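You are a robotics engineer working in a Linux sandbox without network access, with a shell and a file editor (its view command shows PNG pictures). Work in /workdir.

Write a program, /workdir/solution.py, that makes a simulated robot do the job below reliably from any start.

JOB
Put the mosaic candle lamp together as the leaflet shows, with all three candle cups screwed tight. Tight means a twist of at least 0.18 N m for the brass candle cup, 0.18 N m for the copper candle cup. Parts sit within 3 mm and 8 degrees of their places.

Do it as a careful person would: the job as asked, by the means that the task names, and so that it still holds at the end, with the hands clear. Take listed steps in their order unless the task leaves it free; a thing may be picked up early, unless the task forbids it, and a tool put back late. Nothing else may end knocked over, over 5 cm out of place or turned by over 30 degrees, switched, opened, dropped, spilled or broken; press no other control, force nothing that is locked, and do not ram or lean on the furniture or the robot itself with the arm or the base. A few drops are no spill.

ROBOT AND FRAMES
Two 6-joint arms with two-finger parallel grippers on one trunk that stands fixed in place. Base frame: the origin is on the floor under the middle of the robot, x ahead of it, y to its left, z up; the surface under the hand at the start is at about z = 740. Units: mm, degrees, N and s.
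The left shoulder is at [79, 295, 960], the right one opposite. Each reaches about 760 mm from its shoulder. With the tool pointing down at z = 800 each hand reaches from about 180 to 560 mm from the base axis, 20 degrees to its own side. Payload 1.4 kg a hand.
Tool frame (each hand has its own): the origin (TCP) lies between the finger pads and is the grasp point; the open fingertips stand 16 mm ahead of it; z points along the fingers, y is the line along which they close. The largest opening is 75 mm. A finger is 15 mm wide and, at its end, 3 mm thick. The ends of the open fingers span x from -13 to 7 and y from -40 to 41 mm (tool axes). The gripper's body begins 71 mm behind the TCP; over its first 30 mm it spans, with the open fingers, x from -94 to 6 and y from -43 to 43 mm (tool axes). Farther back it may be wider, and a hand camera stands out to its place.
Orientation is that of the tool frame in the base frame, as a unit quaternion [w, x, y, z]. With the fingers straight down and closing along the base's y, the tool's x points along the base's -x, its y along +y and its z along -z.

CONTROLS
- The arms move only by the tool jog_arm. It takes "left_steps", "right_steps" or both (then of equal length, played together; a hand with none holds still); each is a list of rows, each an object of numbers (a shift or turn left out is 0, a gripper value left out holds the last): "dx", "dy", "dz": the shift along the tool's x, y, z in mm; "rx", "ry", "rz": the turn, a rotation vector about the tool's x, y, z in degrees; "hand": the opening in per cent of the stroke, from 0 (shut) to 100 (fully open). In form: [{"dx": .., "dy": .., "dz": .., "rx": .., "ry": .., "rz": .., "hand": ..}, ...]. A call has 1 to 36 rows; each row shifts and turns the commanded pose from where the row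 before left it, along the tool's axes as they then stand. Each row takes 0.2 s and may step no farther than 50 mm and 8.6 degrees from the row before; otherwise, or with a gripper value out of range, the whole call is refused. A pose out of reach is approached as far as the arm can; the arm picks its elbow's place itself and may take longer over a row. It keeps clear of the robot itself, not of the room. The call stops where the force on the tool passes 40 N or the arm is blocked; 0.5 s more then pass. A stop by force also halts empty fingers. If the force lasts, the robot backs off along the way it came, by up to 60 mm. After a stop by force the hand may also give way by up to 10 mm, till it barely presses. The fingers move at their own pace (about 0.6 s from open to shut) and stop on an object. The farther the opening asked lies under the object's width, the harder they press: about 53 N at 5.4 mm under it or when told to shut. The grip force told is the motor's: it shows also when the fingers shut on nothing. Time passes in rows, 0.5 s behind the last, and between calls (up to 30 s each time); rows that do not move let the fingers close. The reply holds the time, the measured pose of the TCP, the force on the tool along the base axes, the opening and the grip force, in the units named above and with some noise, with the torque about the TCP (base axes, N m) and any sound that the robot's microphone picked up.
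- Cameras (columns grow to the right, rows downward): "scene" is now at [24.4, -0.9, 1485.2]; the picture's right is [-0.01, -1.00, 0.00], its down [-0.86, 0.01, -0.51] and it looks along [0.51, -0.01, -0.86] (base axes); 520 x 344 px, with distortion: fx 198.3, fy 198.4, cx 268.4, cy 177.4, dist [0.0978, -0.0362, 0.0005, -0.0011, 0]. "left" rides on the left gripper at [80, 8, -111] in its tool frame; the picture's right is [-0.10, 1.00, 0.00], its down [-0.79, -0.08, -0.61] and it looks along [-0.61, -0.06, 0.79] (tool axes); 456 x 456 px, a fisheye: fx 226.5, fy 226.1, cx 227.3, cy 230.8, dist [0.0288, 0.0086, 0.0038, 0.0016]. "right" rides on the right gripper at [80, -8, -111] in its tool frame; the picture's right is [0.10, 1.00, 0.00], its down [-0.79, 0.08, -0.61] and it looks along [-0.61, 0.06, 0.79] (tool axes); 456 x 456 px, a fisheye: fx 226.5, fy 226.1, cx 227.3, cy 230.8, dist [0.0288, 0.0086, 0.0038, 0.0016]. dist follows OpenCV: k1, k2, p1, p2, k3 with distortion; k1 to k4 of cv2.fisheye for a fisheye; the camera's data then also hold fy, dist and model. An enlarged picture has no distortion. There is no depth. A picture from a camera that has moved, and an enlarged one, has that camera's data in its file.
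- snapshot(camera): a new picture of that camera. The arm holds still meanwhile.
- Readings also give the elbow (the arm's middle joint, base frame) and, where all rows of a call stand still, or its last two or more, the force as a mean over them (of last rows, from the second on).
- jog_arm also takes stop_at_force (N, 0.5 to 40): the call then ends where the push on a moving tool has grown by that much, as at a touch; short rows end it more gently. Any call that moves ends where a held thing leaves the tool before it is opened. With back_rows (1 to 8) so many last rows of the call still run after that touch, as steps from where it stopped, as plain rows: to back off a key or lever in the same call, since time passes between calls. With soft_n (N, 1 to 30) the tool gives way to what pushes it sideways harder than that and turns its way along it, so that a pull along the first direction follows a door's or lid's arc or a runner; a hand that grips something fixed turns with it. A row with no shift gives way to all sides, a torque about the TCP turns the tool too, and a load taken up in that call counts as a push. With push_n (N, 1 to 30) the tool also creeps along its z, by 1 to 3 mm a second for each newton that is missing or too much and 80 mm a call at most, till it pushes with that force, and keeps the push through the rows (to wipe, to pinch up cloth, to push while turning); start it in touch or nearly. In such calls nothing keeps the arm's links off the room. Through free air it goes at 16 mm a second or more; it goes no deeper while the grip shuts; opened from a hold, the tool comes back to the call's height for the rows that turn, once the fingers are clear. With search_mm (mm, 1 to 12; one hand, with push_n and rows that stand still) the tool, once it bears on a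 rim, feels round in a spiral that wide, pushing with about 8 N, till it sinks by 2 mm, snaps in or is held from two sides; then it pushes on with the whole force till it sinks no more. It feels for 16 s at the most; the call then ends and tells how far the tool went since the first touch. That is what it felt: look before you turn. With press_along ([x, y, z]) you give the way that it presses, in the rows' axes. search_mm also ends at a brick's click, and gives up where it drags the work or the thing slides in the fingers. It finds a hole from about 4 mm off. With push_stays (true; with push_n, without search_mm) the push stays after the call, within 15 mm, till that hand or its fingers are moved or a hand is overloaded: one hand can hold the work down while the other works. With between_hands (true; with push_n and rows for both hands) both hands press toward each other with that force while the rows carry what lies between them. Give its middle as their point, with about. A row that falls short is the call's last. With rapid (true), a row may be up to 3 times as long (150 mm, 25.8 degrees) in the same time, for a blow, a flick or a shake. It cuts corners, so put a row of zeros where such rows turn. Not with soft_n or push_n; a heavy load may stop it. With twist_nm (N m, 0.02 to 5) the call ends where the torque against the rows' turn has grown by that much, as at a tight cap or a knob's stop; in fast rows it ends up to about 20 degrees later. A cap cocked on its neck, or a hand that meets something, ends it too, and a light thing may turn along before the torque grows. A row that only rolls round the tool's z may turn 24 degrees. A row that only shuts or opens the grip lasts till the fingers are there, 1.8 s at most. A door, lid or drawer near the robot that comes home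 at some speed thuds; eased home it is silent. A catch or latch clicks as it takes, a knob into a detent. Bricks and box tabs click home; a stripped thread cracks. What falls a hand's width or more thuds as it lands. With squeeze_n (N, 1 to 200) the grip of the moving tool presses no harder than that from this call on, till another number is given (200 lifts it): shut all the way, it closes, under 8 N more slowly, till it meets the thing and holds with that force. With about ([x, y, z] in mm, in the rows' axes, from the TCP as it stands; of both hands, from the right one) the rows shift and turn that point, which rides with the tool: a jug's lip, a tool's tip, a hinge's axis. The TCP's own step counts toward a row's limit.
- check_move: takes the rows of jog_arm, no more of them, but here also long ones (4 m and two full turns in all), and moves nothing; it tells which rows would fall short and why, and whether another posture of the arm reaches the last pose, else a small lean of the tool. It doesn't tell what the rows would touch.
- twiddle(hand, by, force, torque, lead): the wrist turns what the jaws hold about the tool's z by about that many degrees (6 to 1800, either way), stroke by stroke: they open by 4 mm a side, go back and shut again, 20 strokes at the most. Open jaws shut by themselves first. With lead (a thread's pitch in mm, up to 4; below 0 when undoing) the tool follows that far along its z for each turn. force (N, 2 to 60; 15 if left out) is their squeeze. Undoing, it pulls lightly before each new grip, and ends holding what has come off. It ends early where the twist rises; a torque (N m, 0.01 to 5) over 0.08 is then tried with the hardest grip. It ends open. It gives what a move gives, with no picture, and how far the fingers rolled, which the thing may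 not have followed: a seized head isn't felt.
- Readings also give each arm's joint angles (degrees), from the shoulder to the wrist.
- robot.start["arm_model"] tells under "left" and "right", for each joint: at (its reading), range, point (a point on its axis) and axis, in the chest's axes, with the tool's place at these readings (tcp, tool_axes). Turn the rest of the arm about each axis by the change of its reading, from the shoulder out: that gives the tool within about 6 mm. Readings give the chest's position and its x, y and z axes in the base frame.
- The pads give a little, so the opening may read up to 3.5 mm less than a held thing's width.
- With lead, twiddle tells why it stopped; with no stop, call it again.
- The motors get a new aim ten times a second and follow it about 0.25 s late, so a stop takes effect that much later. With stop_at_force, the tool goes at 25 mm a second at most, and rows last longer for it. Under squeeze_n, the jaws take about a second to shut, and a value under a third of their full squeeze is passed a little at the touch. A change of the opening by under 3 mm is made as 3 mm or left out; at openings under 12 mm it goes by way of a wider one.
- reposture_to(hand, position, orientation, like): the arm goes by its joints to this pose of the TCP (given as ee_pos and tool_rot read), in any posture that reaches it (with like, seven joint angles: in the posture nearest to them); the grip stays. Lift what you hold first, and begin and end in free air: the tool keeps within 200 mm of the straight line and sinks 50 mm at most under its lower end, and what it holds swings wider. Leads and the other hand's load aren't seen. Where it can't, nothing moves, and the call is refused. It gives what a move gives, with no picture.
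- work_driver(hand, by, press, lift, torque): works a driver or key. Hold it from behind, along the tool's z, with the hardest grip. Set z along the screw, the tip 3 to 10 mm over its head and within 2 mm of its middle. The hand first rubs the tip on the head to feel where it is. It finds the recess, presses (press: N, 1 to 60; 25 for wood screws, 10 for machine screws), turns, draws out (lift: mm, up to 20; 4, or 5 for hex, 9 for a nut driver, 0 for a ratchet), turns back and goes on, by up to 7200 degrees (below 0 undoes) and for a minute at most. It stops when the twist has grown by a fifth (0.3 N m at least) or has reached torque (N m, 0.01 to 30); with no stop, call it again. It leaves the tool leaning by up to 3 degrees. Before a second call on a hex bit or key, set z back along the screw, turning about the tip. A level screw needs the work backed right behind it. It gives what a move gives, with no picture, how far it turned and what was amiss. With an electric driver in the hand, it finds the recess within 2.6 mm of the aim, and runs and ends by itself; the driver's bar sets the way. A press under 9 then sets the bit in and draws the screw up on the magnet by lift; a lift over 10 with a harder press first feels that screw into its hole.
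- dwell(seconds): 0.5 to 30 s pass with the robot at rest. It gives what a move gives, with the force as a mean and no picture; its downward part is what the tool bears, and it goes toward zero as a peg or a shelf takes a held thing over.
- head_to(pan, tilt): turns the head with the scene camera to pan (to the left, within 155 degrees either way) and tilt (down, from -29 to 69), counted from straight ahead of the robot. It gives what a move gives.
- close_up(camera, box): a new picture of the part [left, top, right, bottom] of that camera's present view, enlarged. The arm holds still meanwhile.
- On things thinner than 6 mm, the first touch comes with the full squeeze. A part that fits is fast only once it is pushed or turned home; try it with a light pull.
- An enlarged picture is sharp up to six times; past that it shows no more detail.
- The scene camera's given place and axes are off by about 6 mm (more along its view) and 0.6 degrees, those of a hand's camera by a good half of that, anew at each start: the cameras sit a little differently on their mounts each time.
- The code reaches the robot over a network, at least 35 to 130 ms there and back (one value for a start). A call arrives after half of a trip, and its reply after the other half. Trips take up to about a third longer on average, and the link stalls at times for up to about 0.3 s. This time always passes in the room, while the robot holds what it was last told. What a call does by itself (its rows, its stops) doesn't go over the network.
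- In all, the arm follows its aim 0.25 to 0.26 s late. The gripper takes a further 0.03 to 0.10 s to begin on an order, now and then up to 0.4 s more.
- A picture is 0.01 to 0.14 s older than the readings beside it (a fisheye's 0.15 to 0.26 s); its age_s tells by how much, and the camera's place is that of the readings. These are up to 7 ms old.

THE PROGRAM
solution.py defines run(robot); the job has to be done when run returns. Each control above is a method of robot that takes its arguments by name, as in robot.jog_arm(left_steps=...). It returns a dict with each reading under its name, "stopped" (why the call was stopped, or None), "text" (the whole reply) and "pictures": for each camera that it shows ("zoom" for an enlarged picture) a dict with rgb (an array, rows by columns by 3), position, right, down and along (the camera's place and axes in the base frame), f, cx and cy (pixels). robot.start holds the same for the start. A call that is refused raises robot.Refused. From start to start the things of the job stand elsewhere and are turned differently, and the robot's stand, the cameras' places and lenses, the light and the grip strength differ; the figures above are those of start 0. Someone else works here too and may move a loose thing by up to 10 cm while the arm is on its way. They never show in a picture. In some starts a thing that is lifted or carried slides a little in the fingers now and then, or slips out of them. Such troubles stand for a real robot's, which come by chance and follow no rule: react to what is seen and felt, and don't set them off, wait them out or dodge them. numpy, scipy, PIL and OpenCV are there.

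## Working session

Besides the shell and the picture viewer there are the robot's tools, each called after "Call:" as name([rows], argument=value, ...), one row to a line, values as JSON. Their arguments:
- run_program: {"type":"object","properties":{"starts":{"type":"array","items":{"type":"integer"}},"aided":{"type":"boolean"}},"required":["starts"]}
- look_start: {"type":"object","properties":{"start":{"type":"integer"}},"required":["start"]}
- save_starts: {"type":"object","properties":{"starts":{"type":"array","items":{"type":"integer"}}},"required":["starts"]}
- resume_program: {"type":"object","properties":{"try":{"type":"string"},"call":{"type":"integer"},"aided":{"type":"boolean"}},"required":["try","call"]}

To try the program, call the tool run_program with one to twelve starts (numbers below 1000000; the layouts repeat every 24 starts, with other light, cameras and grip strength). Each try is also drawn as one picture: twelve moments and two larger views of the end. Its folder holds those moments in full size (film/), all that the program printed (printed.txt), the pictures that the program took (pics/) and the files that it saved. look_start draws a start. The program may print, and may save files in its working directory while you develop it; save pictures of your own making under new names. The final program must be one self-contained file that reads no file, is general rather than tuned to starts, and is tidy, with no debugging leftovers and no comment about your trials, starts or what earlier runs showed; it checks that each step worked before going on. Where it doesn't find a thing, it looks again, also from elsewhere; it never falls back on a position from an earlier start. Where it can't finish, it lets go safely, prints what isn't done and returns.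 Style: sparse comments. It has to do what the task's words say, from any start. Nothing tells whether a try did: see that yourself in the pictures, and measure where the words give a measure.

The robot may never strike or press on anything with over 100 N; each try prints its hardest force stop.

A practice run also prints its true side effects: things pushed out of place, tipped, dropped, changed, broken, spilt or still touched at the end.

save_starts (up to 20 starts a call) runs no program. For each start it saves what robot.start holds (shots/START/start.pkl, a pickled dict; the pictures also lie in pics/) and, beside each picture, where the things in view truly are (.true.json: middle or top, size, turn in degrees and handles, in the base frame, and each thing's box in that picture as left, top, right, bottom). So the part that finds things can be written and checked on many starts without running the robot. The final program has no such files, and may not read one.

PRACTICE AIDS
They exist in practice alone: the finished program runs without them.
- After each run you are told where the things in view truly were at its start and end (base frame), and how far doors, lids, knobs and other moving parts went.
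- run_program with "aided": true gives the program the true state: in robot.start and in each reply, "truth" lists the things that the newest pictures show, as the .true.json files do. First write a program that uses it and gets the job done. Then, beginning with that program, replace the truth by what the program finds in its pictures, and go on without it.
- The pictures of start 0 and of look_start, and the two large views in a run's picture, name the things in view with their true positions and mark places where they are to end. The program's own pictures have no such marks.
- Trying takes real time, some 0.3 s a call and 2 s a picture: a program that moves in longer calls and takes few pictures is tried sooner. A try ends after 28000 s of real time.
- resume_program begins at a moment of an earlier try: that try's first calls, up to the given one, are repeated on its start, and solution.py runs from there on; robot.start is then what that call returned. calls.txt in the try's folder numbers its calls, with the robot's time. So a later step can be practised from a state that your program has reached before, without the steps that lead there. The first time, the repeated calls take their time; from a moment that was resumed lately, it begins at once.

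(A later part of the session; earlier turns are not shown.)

Call:
run_program(starts=[1068,1069,1070,1071,1072,1073,1074,1075,1076,1077,1078,1079], aided=false)

```text
start 1068: the program ran to its end; ended at 1923 s after 1337 calls; force stops 0; side effects: none; picture: runs/047_start1068/film.png
truly, at the start (base frame, mm): lamp foot middle [468.0, -16.0, 826.0], turned -172.0 degrees; brass bell middle [313.0, -78.0, 753.0], turned 78.0 degrees; painted ball middle [465.0, 241.0, 762.0], turned 11.0 degrees; arm bar middle [657.0, 146.0, 752.0], turned -93.0 degrees; brass column middle [604.0, 39.0, 762.0], turned 170.0 degrees; drip pan middle [478.0, 153.0, 746.0], turned 142.0 degrees; short candle middle [422.0, -235.0, 761.0], turned 27.0 degrees; blue mosaic shade middle [564.0, -469.0, 780.0], turned 95.0 degrees; drip pan middle [337.0, 185.0, 746.0], turned 119.0 degrees; short candle middle [627.0, -117.0, 761.0], turned 40.0 degrees; blue mosaic shade middle [718.0, -166.0, 780.0], turned 100.0 degrees; drip pan middle [440.0, 393.0, 746.0], turned -97.0 degrees; short candle middle [296.0, -231.0, 761.0], turned 1.0 degrees; red mosaic shade middle [713.0, -326.0, 780.0], turned 91.0 degrees; brass candle cup middle [570.0, -195.0, 754.0], turned 16.0 degrees; brass candle cup middle [488.0, -154.0, 754.0], turned 175.0 degrees
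truly, at the end (base frame, mm): lamp foot middle [289.0, -27.0, 826.0], turned -177.0 degrees; brass bell middle [289.0, -26.0, 785.0], turned 8.0 degrees; painted ball middle [289.0, -27.0, 820.0], turned -27.0 degrees; arm bar middle [289.0, -27.0, 854.0], turned -87.0 degrees; brass column middle [290.0, -27.0, 876.0], turned 100.0 degrees; drip pan middle [295.0, -122.0, 860.0], turned 175.0 degrees; short candle middle [294.0, -122.0, 895.0], turned -131.0 degrees; blue mosaic shade middle [295.0, -122.0, 898.0], turned -142.0 degrees; drip pan middle [289.0, -27.0, 905.0], turned 88.0 degrees; short candle middle [284.0, 68.0, 895.0], turned 53.0 degrees; blue mosaic shade middle [285.0, 68.0, 898.0], turned 113.0 degrees; drip pan middle [284.0, 67.0, 860.0], turned -131.0 degrees; short candle middle [289.0, -27.0, 940.0], turned 95.0 degrees; red mosaic shade middle [289.0, -26.0, 943.0], turned 164.0 degrees; brass candle cup middle [284.0, 68.0, 875.0], turned -124.0 degrees
Trying again: the brass pan is not where it was.
The brass cup is tight at 0.40 N m.
The brass cup is tight at 0.45 N m.
The copper cup is tight at 0.40 N m.
The lamp is put together and its three cups are tight.

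start 1069: the program ran to its end; ended at 1520 s after 1042 calls; force stops 0; side effects: none; picture: runs/047_start1069/film.png
truly, at the start (base frame, mm): lamp foot middle [348.0, 58.0, 826.0], turned 21.0 degrees; brass bell middle [637.0, 71.0, 753.0], turned -96.0 degrees; painted ball middle [481.0, 258.0, 762.0], turned -154.0 degrees; arm bar middle [577.0, 235.0, 752.0], turned -91.0 degrees; brass column middle [382.0, 188.0, 762.0], turned 35.0 degrees; drip pan middle [558.0, 465.0, 746.0], turned -15.0 degrees; short candle middle [527.0, -183.0, 761.0], turned 17.0 degrees; blue mosaic shade middle [746.0, 110.0, 780.0], turned -9.0 degrees; drip pan middle [346.0, 336.0, 746.0], turned -77.0 degrees; short candle middle [562.0, -224.0, 761.0], turned 154.0 degrees; blue mosaic shade middle [626.0, -123.0, 780.0], turned 131.0 degrees; drip pan middle [550.0, -24.0, 746.0], turned -63.0 degrees; short candle middle [628.0, -2.0, 761.0], turned -47.0 degrees; red mosaic shade middle [392.0, -373.0, 780.0], turned -126.0 degrees; brass candle cup middle [514.0, -278.0, 754.0], turned -140.0 degrees; brass candle cup middle [289.0, -102.0, 754.0], turned -100.0 degrees
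truly, at the end (base frame, mm): lamp foot middle [267.0, 33.0, 826.0], turned -26.0 degrees; brass bell middle [268.0, 33.0, 785.0], turned 109.0 degrees; painted ball middle [267.0, 33.0, 820.0], turned 175.0 degrees; arm bar middle [266.0, 32.0, 854.0], turned 64.0 degrees; brass column middle [266.0, 32.0, 876.0], turned 13.0 degrees; drip pan middle [308.0, 117.0, 860.0], turned -117.0 degrees; short candle middle [527.0, -183.0, 761.0], turned 17.0 degrees; blue mosaic shade middle [746.0, 110.0, 780.0], turned -9.0 degrees; drip pan middle [266.0, 32.0, 905.0], turned -54.0 degrees; short candle middle [562.0, -224.0, 761.0], turned 154.0 degrees; blue mosaic shade middle [626.0, -123.0, 780.0], turned 131.0 degrees; drip pan middle [222.0, -52.0, 863.0], turned 31.0 degrees; short candle middle [628.0, -2.0, 761.0], turned -47.0 degrees; red mosaic shade middle [392.0, -373.0, 780.0], turned -126.0 degrees; brass candle cup middle [207.0, -50.0, 875.0], turned 100.0 degrees; brass candle cup middle [308.0, 118.0, 875.0], turned -23.0 degrees
The brass cup is tight at 0.43 N m.
Trying again: a part sticks to the lamp.
Trying again: the brass cup is not in its place.
Trying again: a part sticks to the lamp.
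Trying again: the brass cup is not in its place.
Trying again: the brass cup is not where it was.
Trying again: no way to slide the brass cup.
Trying again: no way to slide the brass cup.
Trying again: no way to slide the brass cup.
Trying again: no way to slide the brass cup.
Trying again: no way to slide the brass cup.
Trying again: no way to slide the brass cup.
Trying again: no way to slide the brass cup.
Trying again: no way to slide the brass cup.
Trying again: no way to slide the brass cup.
Trying again: no way to slide the brass cup.
Stopped: no way to slide the brass cup. Not done: brass cup, copper cup, white candle, white candle, white candle, blue shade, blue shade, red shade

start 1070: the program ran to its end; ended at 1794 s after 1324 calls; force stops 0; side effects: none; picture: runs/047_start1070/film.png
truly, at the start (base frame, mm): lamp foot middle [477.0, -85.0, 826.0], turned -77.0 degrees; brass bell middle [299.0, 82.0, 753.0], turned -116.0 degrees; painted ball middle [554.0, 325.0, 762.0], turned -111.0 degrees; arm bar middle [638.0, 89.0, 752.0], turned -102.0 degrees; brass column middle [445.0, 57.0, 762.0], turned -75.0 degrees; drip pan middle [423.0, 328.0, 746.0], turned -110.0 degrees; short candle middle [718.0, -263.0, 761.0], turned -104.0 degrees; blue mosaic shade middle [434.0, -474.0, 780.0], turned -16.0 degrees; drip pan middle [290.0, 217.0, 746.0], turned -100.0 degrees; short candle middle [413.0, -310.0, 761.0], turned -37.0 degrees; blue mosaic shade middle [641.0, -170.0, 780.0], turned -161.0 degrees; drip pan middle [504.0, 166.0, 746.0], turned 70.0 degrees; short candle middle [467.0, -199.0, 761.0], turned -55.0 degrees; red mosaic shade middle [648.0, -314.0, 780.0], turned -61.0 degrees; brass candle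 cup middle [534.0, 68.0, 754.0], turned 119.0 degrees; brass candle cup middle [344.0, -385.0, 754.0], turned 146.0 degrees
truly, at the end (base frame, mm): lamp foot middle [274.0, -35.0, 826.0], turned -63.0 degrees; brass bell middle [273.0, -36.0, 785.0], turned -112.0 degrees; painted ball middle [273.0, -36.0, 820.0], turned 34.0 degrees; arm bar middle [274.0, -36.0, 854.0], turned -63.0 degrees; brass column middle [274.0, -35.0, 876.0], turned -159.0 degrees; drip pan middle [231.0, 48.0, 860.0], turned 116.0 degrees; short candle middle [273.0, -35.0, 940.0], turned -29.0 degrees; blue mosaic shade middle [318.0, -118.0, 898.0], turned 10.0 degrees; drip pan middle [274.0, -35.0, 905.0], turned -42.0 degrees; blue mosaic shade middle [231.0, 49.0, 898.0], turned -80.0 degrees; drip pan middle [317.0, -120.0, 860.0], turned 19.0 degrees; short candle middle [230.0, 49.0, 895.0], turned -28.0 degrees; red mosaic shade middle [274.0, -36.0, 943.0], turned 53.0 degrees; brass candle cup middle [230.0, 49.0, 875.0], turned -94.0 degrees
Trying again: the brass pan is not where it was.
The brass cup is tight at 0.48 N m.
The brass cup is tight at 0.40 N m.
The copper cup is tight at 0.39 N m.
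Trying again: the red shade has slipped.
The red shade has fallen out of the hand.
The lamp is put together and its three cups are tight.

start 1071: the program ran to its end; ended at 2063 s after 1392 calls; force stops 0; side effects: none; picture: runs/047_start1071/film.png
truly, at the start (base frame, mm): lamp foot middle [550.0, -70.0, 826.0], turned -90.0 degrees; brass bell middle [452.0, 87.0, 753.0], turned 113.0 degrees; painted ball middle [416.0, 181.0, 762.0], turned -80.0 degrees; arm bar middle [531.0, 184.0, 752.0], turned -93.0 degrees; brass column middle [529.0, -175.0, 762.0], turned 98.0 degrees; drip pan middle [314.0, 260.0, 746.0], turned 3.0 degrees; short candle middle [460.0, -435.0, 761.0], turned -9.0 degrees; blue mosaic shade middle [627.0, -251.0, 780.0], turned -179.0 degrees; drip pan middle [694.0, -70.0, 746.0], turned -52.0 degrees; short candle middle [387.0, -17.0, 761.0], turned -144.0 degrees; blue mosaic shade middle [708.0, -164.0, 780.0], turned 11.0 degrees; drip pan middle [574.0, 374.0, 746.0], turned -157.0 degrees; short candle middle [431.0, -122.0, 761.0], turned 138.0 degrees; red mosaic shade middle [621.0, -444.0, 780.0], turned -139.0 degrees; brass candle cup middle [375.0, -193.0, 754.0], turned -173.0 degrees; brass candle cup middle [558.0, -291.0, 754.0], turned 42.0 degrees
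truly, at the end (base frame, mm): lamp foot middle [332.0, 28.0, 826.0], turned -59.0 degrees; brass bell middle [333.0, 27.0, 785.0], turned -167.0 degrees; painted ball middle [332.0, 27.0, 820.0], turned -98.0 degrees; arm bar middle [333.0, 28.0, 854.0], turned 121.0 degrees; brass column middle [333.0, 28.0, 876.0], turned 130.0 degrees; drip pan middle [333.0, 28.0, 905.0], turned 33.0 degrees; short candle middle [381.0, -53.0, 895.0], turned 53.0 degrees; blue mosaic shade middle [382.0, -52.0, 898.0], turned -108.0 degrees; drip pan middle [382.0, -53.0, 860.0], turned 131.0 degrees; short candle middle [284.0, 110.0, 895.0], turned 49.0 degrees; blue mosaic shade middle [285.0, 109.0, 898.0], turned 2.0 degrees; drip pan middle [285.0, 109.0, 860.0], turned 114.0 degrees; short candle middle [332.0, 27.0, 940.0], turned 151.0 degrees; red mosaic shade middle [333.0, 29.0, 943.0], turned -69.0 degrees
Trying again: the painted ball is not where it was.
Trying again: the left hand was stopped (stopped in row 3 (left hand): the arm was blocked (forearm on something outside); the commanded pose is now the measured one).
Trying again: the brass cup lies otherwise than it seemed.
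The brass cup is tight at 0.42 N m.
The brass cup is tight at 0.39 N m.
The copper cup is tight at 0.40 N m.
The lamp is put together and its three cups are tight.

start 1072: the program ran to its end; ended at 1850 s after 1336 calls; force stops 0; side effects: none; picture: runs/047_start1072/film.png
truly, at the start (base frame, mm): lamp foot middle [366.0, -59.0, 826.0], turned -74.0 degrees; brass bell middle [508.0, 230.0, 753.0], turned 59.0 degrees; painted ball middle [410.0, 190.0, 762.0], turned -134.0 degrees; arm bar middle [633.0, 307.0, 752.0], turned -98.0 degrees; brass column middle [615.0, 99.0, 762.0], turned 62.0 degrees; drip pan middle [388.0, 296.0, 746.0], turned -156.0 degrees; short candle middle [638.0, -132.0, 761.0], turned -172.0 degrees; blue mosaic shade middle [491.0, -444.0, 780.0], turned -112.0 degrees; drip pan middle [435.0, 103.0, 746.0], turned 170.0 degrees; short candle middle [472.0, -179.0, 761.0], turned 41.0 degrees; blue mosaic shade middle [667.0, -291.0, 780.0], turned -164.0 degrees; drip pan middle [531.0, 354.0, 746.0], turned -99.0 degrees; short candle middle [288.0, -207.0, 761.0], turned -8.0 degrees; red mosaic shade middle [439.0, -264.0, 780.0], turned 93.0 degrees; brass candle cup middle [724.0, -99.0, 754.0], turned 76.0 degrees; brass candle cup middle [556.0, -317.0, 754.0], turned 107.0 degrees
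truly, at the end (base frame, mm): lamp foot middle [281.0, 2.0, 826.0], turned -89.0 degrees; brass bell middle [282.0, 2.0, 785.0], turned 30.0 degrees; painted ball middle [281.0, 2.0, 820.0], turned 29.0 degrees; arm bar middle [281.0, 1.0, 854.0], turned -89.0 degrees; brass column middle [281.0, 2.0, 876.0], turned 2.0 degrees; drip pan middle [282.0, 2.0, 905.0], turned -147.0 degrees; short candle middle [280.0, 96.0, 895.0], turned -150.0 degrees; blue mosaic shade middle [282.0, -95.0, 898.0], turned -59.0 degrees; drip pan middle [282.0, -94.0, 860.0], turned -148.0 degrees; short candle middle [281.0, 2.0, 940.0], turned 21.0 degrees; blue mosaic shade middle [281.0, 98.0, 898.0], turned -145.0 degrees; drip pan middle [280.0, 96.0, 860.0], turned -139.0 degrees; short candle middle [283.0, -94.0, 895.0], turned 141.0 degrees; red mosaic shade middle [282.0, 3.0, 943.0], turned 114.0 degrees; brass candle cup middle [280.0, 96.0, 875.0], turned -138.0 degrees; brass candle cup middle [282.0, -94.0, 875.0], turned -85.0 degrees
Trying again: the brass cup lies otherwise than it seemed.
The brass cup is tight at 0.40 N m.
The brass cup is tight at 0.47 N m.
The copper cup is tight at 0.40 N m.
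Trying again: the blue shade is not where it was.
The lamp is put together and its three cups are tight.

start 1073: the program ran to its end; ended at 2136 s after 1531 calls; force stops 0; side effects: none; picture: runs/047_start1073/film.png
truly, at the start (base frame, mm): lamp foot middle [500.0, -74.0, 826.0], turned -93.0 degrees; brass bell middle [375.0, 22.0, 753.0], turned -63.0 degrees; painted ball middle [500.0, 92.0, 762.0], turned -41.0 degrees; arm bar middle [633.0, 172.0, 752.0], turned -100.0 degrees; brass column middle [610.0, -38.0, 762.0], turned -20.0 degrees; drip pan middle [245.0, 184.0, 746.0], turned -18.0 degrees; short candle middle [512.0, -530.0, 761.0], turned -173.0 degrees; blue mosaic shade middle [724.0, -63.0, 780.0], turned -125.0 degrees; drip pan middle [395.0, 188.0, 746.0], turned 33.0 degrees; short candle middle [447.0, -239.0, 761.0], turned -25.0 degrees; blue mosaic shade middle [568.0, -278.0, 780.0], turned -10.0 degrees; drip pan middle [545.0, 353.0, 746.0], turned -14.0 degrees; short candle middle [609.0, -178.0, 761.0], turned 159.0 degrees; red mosaic shade middle [517.0, -418.0, 780.0], turned -62.0 degrees; brass candle cup middle [330.0, -201.0, 754.0], turned -20.0 degrees; brass candle cup middle [360.0, -134.0, 754.0], turned -150.0 degrees
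truly, at the end (base frame, mm): lamp foot middle [289.0, 5.0, 826.0], turned -92.0 degrees; brass bell middle [289.0, 6.0, 785.0], turned -165.0 degrees; painted ball middle [289.0, 5.0, 820.0], turned -63.0 degrees; arm bar middle [289.0, 5.0, 854.0], turned -93.0 degrees; brass column middle [289.0, 5.0, 876.0], turned 79.0 degrees; drip pan middle [285.0, -90.0, 860.0], turned 27.0 degrees; short candle middle [285.0, -90.0, 895.0], turned -76.0 degrees; blue mosaic shade middle [294.0, 99.0, 898.0], turned -17.0 degrees; drip pan middle [289.0, 6.0, 905.0], turned -88.0 degrees; short candle middle [289.0, 5.0, 940.0], turned -55.0 degrees; blue mosaic shade middle [285.0, -89.0, 898.0], turned 49.0 degrees; drip pan middle [293.0, 100.0, 860.0], turned -87.0 degrees; short candle middle [293.0, 100.0, 895.0], turned -164.0 degrees; red mosaic shade middle [290.0, 7.0, 943.0], turned 28.0 degrees; brass candle cup middle [285.0, -90.0, 875.0], turned 4.0 degrees; brass candle cup middle [293.0, 100.0, 875.0], turned 67.0 degrees
Trying again: the brass cup lies otherwise than it seemed.
Trying again: the brass foot is not where it was.
Trying again: the brass bar has slipped.
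The brass bar has fallen out of the hand.
The brass cup is tight at 0.42 N m.
The brass cup is tight at 0.39 N m.
Trying again: the copper cup has slipped.
The copper cup has fallen out of the hand.
Trying again: the copper cup lies otherwise than it seemed.
Trying again: the copper cup lies otherwise than it seemed.
The copper cup is tight at 0.41 N m.
The lamp is put together and its three cups are tight.

start 1074: the program ran to its end; ended at 1844 s after 1232 calls; force stops 0; side effects: none; picture: runs/047_start1074/film.png
truly, at the start (base frame, mm): lamp foot middle [382.0, -8.0, 826.0], turned -101.0 degrees; brass bell middle [529.0, -83.0, 753.0], turned -80.0 degrees; painted ball middle [405.0, 461.0, 762.0], turned -101.0 degrees; arm bar middle [542.0, 297.0, 752.0], turned -109.0 degrees; brass column middle [547.0, 55.0, 762.0], turned -174.0 degrees; drip pan middle [274.0, 342.0, 746.0], turned -91.0 degrees; short candle middle [416.0, 107.0, 761.0], turned -147.0 degrees; blue mosaic shade middle [616.0, -90.0, 780.0], turned -58.0 degrees; drip pan middle [326.0, 225.0, 746.0], turned 169.0 degrees; short candle middle [485.0, 130.0, 761.0], turned 17.0 degrees; blue mosaic shade middle [464.0, -419.0, 780.0], turned 26.0 degrees; drip pan middle [678.0, 100.0, 746.0], turned -174.0 degrees; short candle middle [518.0, -229.0, 761.0], turned -88.0 degrees; red mosaic shade middle [700.0, -194.0, 780.0], turned 55.0 degrees; brass candle cup middle [264.0, -279.0, 754.0], turned -136.0 degrees; brass candle cup middle [393.0, -193.0, 754.0], turned 135.0 degrees
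truly, at the end (base frame, mm): lamp foot middle [287.0, 1.0, 826.0], turned -86.0 degrees; brass bell middle [287.0, 2.0, 785.0], turned 95.0 degrees; painted ball middle [287.0, 1.0, 820.0], turned 31.0 degrees; arm bar middle [287.0, 1.0, 854.0], turned -86.0 degrees; brass column middle [287.0, 2.0, 876.0], turned 108.0 degrees; drip pan middle [281.0, 96.0, 860.0], turned 122.0 degrees; short candle middle [287.0, 2.0, 940.0], turned -133.0 degrees; blue mosaic shade middle [282.0, 97.0, 898.0], turned -94.0 degrees; drip pan middle [287.0, 1.0, 905.0], turned -128.0 degrees; short candle middle [280.0, 96.0, 895.0], turned 31.0 degrees; blue mosaic shade middle [293.0, -92.0, 898.0], turned 10.0 degrees; drip pan middle [293.0, -93.0, 860.0], turned -131.0 degrees; short candle middle [293.0, -94.0, 895.0], turned -35.0 degrees; red mosaic shade middle [288.0, 3.0, 943.0], turned 49.0 degrees; brass candle cup middle [293.0, -94.0, 875.0], turned 127.0 degrees; brass candle cup middle [281.0, 96.0, 875.0], turned -117.0 degrees
The brass cup is tight at 0.39 N m.
The brass cup is tight at 0.45 N m.
The copper cup is tight at 0.46 N m.
The lamp is put together and its three cups are tight.

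start 1075: the program ran to its end; ended at 2121 s after 1473 calls; force stops 0; side effects: none; picture: runs/047_start1075/film.png
truly, at the start (base frame, mm): lamp foot middle [660.0, -174.0, 826.0], turned 3.0 degrees; brass bell middle [552.0, 353.0, 753.0], turned 41.0 degrees; painted ball middle [480.0, 219.0, 762.0], turned -69.0 degrees; arm bar middle [660.0, 199.0, 752.0], turned -84.0 degrees; brass column middle [402.0, 25.0, 762.0], turned 3.0 degrees; drip pan middle [440.0, 114.0, 746.0], turned 167.0 degrees; short candle middle [380.0, -48.0, 761.0], turned 65.0 degrees; blue mosaic shade middle [310.0, -19.0, 780.0], turned -165.0 degrees; drip pan middle [544.0, 15.0, 746.0], turned -108.0 degrees; short candle middle [423.0, -44.0, 761.0], turned -39.0 degrees; blue mosaic shade middle [520.0, -102.0, 780.0], turned -66.0 degrees; drip pan middle [392.0, 316.0, 746.0], turned 61.0 degrees; short candle middle [611.0, -323.0, 761.0], turned -93.0 degrees; red mosaic shade middle [445.0, -312.0, 780.0], turned -162.0 degrees; brass candle cup middle [405.0, -238.0, 754.0], turned 160.0 degrees; brass candle cup middle [539.0, -319.0, 754.0], turned -158.0 degrees
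truly, at the end (base frame, mm): lamp foot middle [322.0, -71.0, 826.0], turned 28.0 degrees; brass bell middle [322.0, -72.0, 785.0], turned -11.0 degrees; painted ball middle [322.0, -72.0, 820.0], turned -102.0 degrees; arm bar middle [322.0, -71.0, 854.0], turned 120.0 degrees; brass column middle [322.0, -71.0, 876.0], turned -9.0 degrees; drip pan middle [322.0, -71.0, 905.0], turned -145.0 degrees; short candle middle [275.0, 11.0, 895.0], turned 42.0 degrees; blue mosaic shade middle [369.0, -154.0, 898.0], turned -175.0 degrees; drip pan middle [368.0, -153.0, 860.0], turned -139.0 degrees; short candle middle [369.0, -154.0, 895.0], turned 33.0 degrees; blue mosaic shade middle [275.0, 12.0, 898.0], turned 12.0 degrees; drip pan middle [276.0, 11.0, 860.0], turned -127.0 degrees; short candle middle [322.0, -71.0, 940.0], turned -63.0 degrees; red mosaic shade middle [321.0, -70.0, 943.0], turned -150.0 degrees
Trying again: something has been moved.
Trying again: the brass cup has slipped.
The brass cup has fallen out of the hand.
Trying again: the brass cup sits badly in the hand.
The brass cup is tight at 0.47 N m.
The brass cup is tight at 0.47 N m.
The copper cup is tight at 0.41 N m.
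The lamp is put together and its three cups are tight.

start 1076: the program ran to its end; ended at 2025 s after 1405 calls; force stops 0; side effects: none; picture: runs/047_start1076/film.png
truly, at the start (base frame, mm): lamp foot middle [733.0, -63.0, 826.0], turned -25.0 degrees; brass bell middle [507.0, 45.0, 753.0], turned 39.0 degrees; painted ball middle [415.0, 74.0, 762.0], turned 93.0 degrees; arm bar middle [471.0, 244.0, 752.0], turned 106.0 degrees; brass column middle [565.0, 332.0, 762.0], turned -87.0 degrees; drip pan middle [233.0, 188.0, 746.0], turned -59.0 degrees; short candle middle [325.0, -17.0, 761.0], turned 22.0 degrees; blue mosaic shade middle [538.0, -112.0, 780.0], turned 2.0 degrees; drip pan middle [397.0, 444.0, 746.0], turned 63.0 degrees; short candle middle [368.0, -252.0, 761.0], turned 118.0 degrees; blue mosaic shade middle [467.0, -226.0, 780.0], turned 65.0 degrees; drip pan middle [563.0, 457.0, 746.0], turned 60.0 degrees; short candle middle [605.0, 2.0, 761.0], turned 71.0 degrees; red mosaic shade middle [308.0, -179.0, 780.0], turned 130.0 degrees; brass candle cup middle [597.0, -217.0, 754.0], turned 50.0 degrees; brass candle cup middle [370.0, 17.0, 754.0], turned -3.0 degrees
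truly, at the end (base frame, mm): lamp foot middle [308.0, 31.0, 826.0], turned -10.0 degrees; brass bell middle [309.0, 31.0, 785.0], turned 3.0 degrees; painted ball middle [308.0, 30.0, 820.0], turned 23.0 degrees; arm bar middle [308.0, 31.0, 854.0], turned 80.0 degrees; brass column middle [308.0, 31.0, 876.0], turned -167.0 degrees; drip pan middle [292.0, -62.0, 860.0], turned 89.0 degrees; short candle middle [292.0, -62.0, 895.0], turned -167.0 degrees; blue mosaic shade middle [293.0, -62.0, 898.0], turned 62.0 degrees; drip pan middle [308.0, 31.0, 905.0], turned -114.0 degrees; short candle middle [308.0, 31.0, 940.0], turned -141.0 degrees; blue mosaic shade middle [325.0, 125.0, 898.0], turned 175.0 degrees; drip pan middle [325.0, 124.0, 860.0], turned 0.0 degrees; short candle middle [324.0, 124.0, 895.0], turned -68.0 degrees; red mosaic shade middle [309.0, 32.0, 943.0], turned 82.0 degrees
Trying again: the brass pan is not where it was.
The brass cup is tight at 0.41 N m.
The brass cup is tight at 0.39 N m.
Trying again: the copper cup lies otherwise than it seemed.
The copper cup is tight at 0.42 N m.
The lamp is put together and its three cups are tight.

start 1077: the program ran to its end; ended at 2123 s after 1446 calls; force stops 0; side effects: none; picture: runs/047_start1077/film.png
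truly, at the start (base frame, mm): lamp foot middle [634.0, 32.0, 826.0], turned 122.0 degrees; brass bell middle [436.0, 169.0, 753.0], turned 15.0 degrees; painted ball middle [415.0, 437.0, 762.0], turned 42.0 degrees; arm bar middle [635.0, 283.0, 752.0], turned -99.0 degrees; brass column middle [347.0, 6.0, 762.0], turned -9.0 degrees; drip pan middle [257.0, 240.0, 746.0], turned 145.0 degrees; short candle middle [498.0, 8.0, 761.0], turned -167.0 degrees; blue mosaic shade middle [343.0, -136.0, 780.0], turned 110.0 degrees; drip pan middle [448.0, 291.0, 746.0], turned -168.0 degrees; short candle middle [500.0, 148.0, 761.0], turned 23.0 degrees; blue mosaic shade middle [510.0, -156.0, 780.0], turned -146.0 degrees; drip pan middle [304.0, 347.0, 746.0], turned -55.0 degrees; short candle middle [431.0, 26.0, 761.0], turned -143.0 degrees; red mosaic shade middle [598.0, -290.0, 780.0], turned 168.0 degrees; brass candle cup middle [427.0, -123.0, 754.0], turned -46.0 degrees; brass candle cup middle [378.0, -384.0, 754.0], turned 53.0 degrees
truly, at the end (base frame, mm): lamp foot middle [288.0, 62.0, 826.0], turned 170.0 degrees; brass bell middle [288.0, 62.0, 785.0], turned -153.0 degrees; painted ball middle [287.0, 62.0, 820.0], turned -5.0 degrees; arm bar middle [288.0, 62.0, 854.0], turned -100.0 degrees; brass column middle [287.0, 63.0, 876.0], turned 162.0 degrees; drip pan middle [271.0, -31.0, 860.0], turned 0.0 degrees; short candle middle [271.0, -32.0, 895.0], turned 40.0 degrees; blue mosaic shade middle [304.0, 156.0, 898.0], turned 96.0 degrees; drip pan middle [288.0, 63.0, 905.0], turned 93.0 degrees; short candle middle [289.0, 62.0, 940.0], turned -77.0 degrees; blue mosaic shade middle [272.0, -31.0, 898.0], turned -87.0 degrees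; drip pan middle [304.0, 156.0, 860.0], turned -34.0 degrees; short candle middle [304.0, 155.0, 895.0], turned 66.0 degrees; red mosaic shade middle [288.0, 63.0, 943.0], turned -166.0 degrees; brass candle cup middle [304.0, 156.0, 875.0], turned -83.0 degrees; brass candle cup middle [271.0, -31.0, 875.0], turned 63.0 degrees
Trying again: something has been moved.
The brass cup is tight at 0.41 N m.
The brass cup is tight at 0.43 N m.
The copper cup is tight at 0.49 N m.
Trying again: the blue shade has been pushed aside.
Trying again: something has been moved.
Trying again: something has been moved.
The lamp is put together and its three cups are tight.

start 1078: the program ran to its end; ended at 1787 s after 1279 calls; force stops 0; side effects: none; picture: runs/047_start1078/film.png
truly, at the start (base frame, mm): lamp foot middle [332.0, 139.0, 826.0], turned -75.0 degrees; brass bell middle [363.0, -115.0, 753.0], turned 0.0 degrees; painted ball middle [438.0, 302.0, 762.0], turned -85.0 degrees; arm bar middle [655.0, 280.0, 752.0], turned -95.0 degrees; brass column middle [577.0, -20.0, 762.0], turned -100.0 degrees; drip pan middle [560.0, 259.0, 746.0], turned 93.0 degrees; short candle middle [506.0, -44.0, 761.0], turned -113.0 degrees; blue mosaic shade middle [479.0, -444.0, 780.0], turned -43.0 degrees; drip pan middle [320.0, 320.0, 746.0], turned 136.0 degrees; short candle middle [504.0, 42.0, 761.0], turned -47.0 degrees; blue mosaic shade middle [659.0, -188.0, 780.0], turned 28.0 degrees; drip pan middle [477.0, 414.0, 746.0], turned -131.0 degrees; short candle middle [365.0, -37.0, 761.0], turned -6.0 degrees; red mosaic shade middle [483.0, -304.0, 780.0], turned -27.0 degrees; brass candle cup middle [463.0, -217.0, 754.0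], turned -96.0 degrees; brass candle cup middle [578.0, -224.0, 754.0], turned -145.0 degrees
truly, at the end (base frame, mm): lamp foot middle [268.0, 2.0, 826.0], turned -88.0 degrees; brass bell middle [268.0, 3.0, 785.0], turned 9.0 degrees; painted ball middle [268.0, 2.0, 820.0], turned 71.0 degrees; arm bar middle [269.0, 2.0, 854.0], turned 91.0 degrees; brass column middle [269.0, 2.0, 876.0], turned -50.0 degrees; drip pan middle [270.0, -93.0, 860.0], turned 3.0 degrees; short candle middle [270.0, -93.0, 895.0], turned -98.0 degrees; blue mosaic shade middle [271.0, -92.0, 898.0], turned -3.0 degrees; drip pan middle [269.0, 3.0, 905.0], turned 8.0 degrees; short candle middle [267.0, 97.0, 895.0], turned -85.0 degrees; blue mosaic shade middle [269.0, 97.0, 898.0], turned 9.0 degrees; drip pan middle [268.0, 96.0, 860.0], turned 172.0 degrees; short candle middle [269.0, 2.0, 940.0], turned -33.0 degrees; red mosaic shade middle [269.0, 4.0, 943.0], turned 5.0 degrees
Trying again: the brass cup lies otherwise than it seemed.
The brass cup is tight at 0.41 N m.
The brass cup is tight at 0.45 N m.
The copper cup is tight at 0.47 N m.
The lamp is put together and its three cups are tight.

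start 1079: the program ran to its end; ended at 1280 s after 880 calls; force stops 0; side effects: none; picture: runs/047_start1079/film.png
truly, at the start (base frame, mm): lamp foot middle [487.0, -252.0, 826.0], turned -130.0 degrees; brass bell middle [278.0, -206.0, 753.0], turned -159.0 degrees; painted ball middle [384.0, -119.0, 762.0], turned 148.0 degrees; arm bar middle [677.0, 10.0, 752.0], turned -43.0 degrees; brass column middle [643.0, -333.0, 762.0], turned 131.0 degrees; drip pan middle [724.0, 81.0, 746.0], turned -77.0 degrees; short candle middle [436.0, -708.0, 761.0], turned 21.0 degrees; blue mosaic shade middle [498.0, -488.0, 780.0], turned -29.0 degrees; drip pan middle [603.0, -170.0, 746.0], turned -120.0 degrees; short candle middle [189.0, -209.0, 761.0], turned 93.0 degrees; blue mosaic shade middle [334.0, -533.0, 780.0], turned 77.0 degrees; drip pan middle [451.0, 36.0, 746.0], turned -13.0 degrees; short candle middle [354.0, -447.0, 761.0], turned -167.0 degrees; red mosaic shade middle [331.0, -374.0, 780.0], turned 76.0 degrees; brass candle cup middle [174.0, -469.0, 754.0], turned 147.0 degrees; brass candle cup middle [247.0, -287.0, 754.0], turned -88.0 degrees
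truly, at the end (base frame, mm): lamp foot middle [327.0, -26.0, 826.0], turned -179.0 degrees; brass bell middle [327.0, -25.0, 785.0], turned 41.0 degrees; painted ball middle [327.0, -26.0, 820.0], turned 150.0 degrees; arm bar middle [327.0, -26.0, 855.0], turned 89.0 degrees; brass column middle [327.0, -26.0, 877.0], turned 81.0 degrees; drip pan middle [329.0, 69.0, 860.0], turned 87.0 degrees; short candle middle [436.0, -708.0, 761.0], turned 21.0 degrees; blue mosaic shade middle [498.0, -488.0, 780.0], turned -29.0 degrees; drip pan middle [326.0, -120.0, 861.0], turned -109.0 degrees; short candle middle [189.0, -209.0, 761.0], turned 93.0 degrees; blue mosaic shade middle [334.0, -533.0, 780.0], turned 77.0 degrees; drip pan middle [327.0, -26.0, 906.0], turned 8.0 degrees; short candle middle [354.0, -447.0, 761.0], turned -167.0 degrees; red mosaic shade middle [331.0, -374.0, 780.0], turned 76.0 degrees; brass candle cup middle [174.0, -469.0, 754.0], turned 147.0 degrees; brass candle cup middle [328.0, 69.0, 874.0], turned 51.0 degrees
Trying again: the brass column is not where it was.
The brass cup is tight at 0.46 N m.
Trying again: the hand does not get down to the brass cup.
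Trying again: jog_arm refused: row 1 steps farther than a row can; nothing moved.
Trying again: jog_arm refused: row 1 steps farther than a row can; nothing moved.
Trying again: jog_arm refused: row 1 steps farther than a row can; nothing moved.
Trying again: jog_arm refused: row 1 steps farther than a row can; nothing moved.
Trying again: jog_arm refused: row 1 steps farther than a row can; nothing moved.
Trying again: jog_arm refused: row 1 steps farther than a row can; nothing moved.
Trying again: jog_arm refused: row 1 steps farther than a row can; nothing moved.
Trying again: jog_arm refused: row 1 steps farther than a row can; nothing moved.
Trying again: jog_arm refused: row 1 steps farther than a row can; nothing moved.
Trying again: jog_arm refused: row 1 steps farther than a row can; nothing moved.
Trying again: jog_arm refused: row 1 steps farther than a row can; nothing moved.
Trying again: jog_arm refused: row 1 steps farther than a row can; nothing moved.
Trying again: jog_arm refused: row 1 steps farther than a row can; nothing moved.
Trying again: jog_arm refused: row 1 steps farther than a row can; nothing moved.
Stopped: jog_arm refused: row 1 steps farther than a row can; nothing moved. Not done: brass cup, copper cup, white candle, white candle, white candle, blue shade, blue shade, red shade
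```

```bash
cd /workdir; tail -22 runs/047_start1079/calls.txt | tr '\n' ';'; echo; ls runs/047_start1079/pics | tail -12 | tr '\n' ' '; echo; ls runs/047_start1079/pics | wc -l; cat runs/047_start1079/pics/$(ls runs/047_start1079/pics | grep json | tail -1); echo; ls runs/047_start1069/pics | grep png | tail -64 | tr '\n' ' '; cat dev/mont.py
```

```text
841 1144.8 s close_up;842 1145.4 s snapshot;843 1146.9 s jog_arm;844 1147.7 s jog_arm;845 1148.5 s jog_arm;846 1148.7 s close_up;847 1149.8 s jog_arm;848 1150.7 s jog_arm;849 1151.5 s jog_arm;850 1151.6 s close_up;851 1152.8 s jog_arm;852 1153.6 s jog_arm;853 1154.4 s jog_arm;854 1155.2 s jog_arm;855 1156.1 s jog_arm;856 1156.9 s jog_arm;857 1157.7 s jog_arm;858 1158.5 s jog_arm;859 1159.3 s jog_arm;860 1160.3 s jog_arm;861 1161.5 s jog_arm;862 1163.1 s jog_arm;
887_zoom.json 887_zoom.png 894_zoom.json 894_zoom.png 895_zoom.json 895_zoom.png 896_right.json 896_right.png 900_zoom.json 900_zoom.png 904_zoom.json 904_zoom.png 
476
{"position": [214.4, -389.8, 931.3], "right": [0.9061, -0.4229, 0.0111], "down": [-0.3506, -0.7362, 0.5789], "along": [-0.2366, -0.5284, -0.8154], "f": 1281.1, "cx": 229.6, "cy": 499.7, "age_s": 0.191}
787_zoom.png 788_zoom.png 789_right.png 792_zoom.png 795_zoom.png 802_zoom.png 804_right.png 805_zoom.png 807_zoom.png 821_zoom.png 823_zoom.png 824_right.png 826_zoom.png 828_zoom.png 834_zoom.png 837_zoom.png 838_zoom.png 842_zoom.png 843_zoom.png 858_zoom.png 860_zoom.png 866_zoom.png 867_zoom.png 871_zoom.png 872_zoom.png 876_zoom.png 877_zoom.png 890_zoom.png 892_zoom.png 898_zoom.png 899_zoom.png 902_zoom.png 903_zoom.png 908_zoom.png 909_zoom.png 922_zoom.png 925_zoom.png 930_zoom.png 931_zoom.png 934_zoom.png 935_zoom.png 939_zoom.png 940_zoom.png 953_zoom.png 955_zoom.png 966_scene.png 967_zoom.png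 968_zoom.png 969_zoom.png 970_zoom.png 971_zoom.png 972_zoom.png 974_right.png 977_left.png 980_right.png 983_left.png 985_left.png 987_left.png 989_left.png 992_right.png 994_zoom.png 995_zoom.png 998_zoom.png 999_zoom.png import sys,glob,os
from PIL import Image,ImageDraw
def mont(files,out='/tmp/a.png',cols=4,size=456):
    rows=(len(files)+cols-1)//cols
    W=Image.new('RGB',(cols*size,rows*size))
    for k,f in enumerate(files):
        i=Image.open(f).convert('RGB');sc=size/max(i.size);i=i.resize((int(i.size[0]*sc),int(i.size[1]*sc)),Image.LANCZOS)
        ImageDraw.Draw(i).text((3,3),os.path.basename(f),fill=(255,255,0))
        W.paste(i,((k%cols)*size,(k//cols)*size))
    W.save(out)
if __name__=='__main__':
    mont(sys.argv[4:],sys.argv[1],int(sys.argv[2]),int(sys.argv[3]))
```

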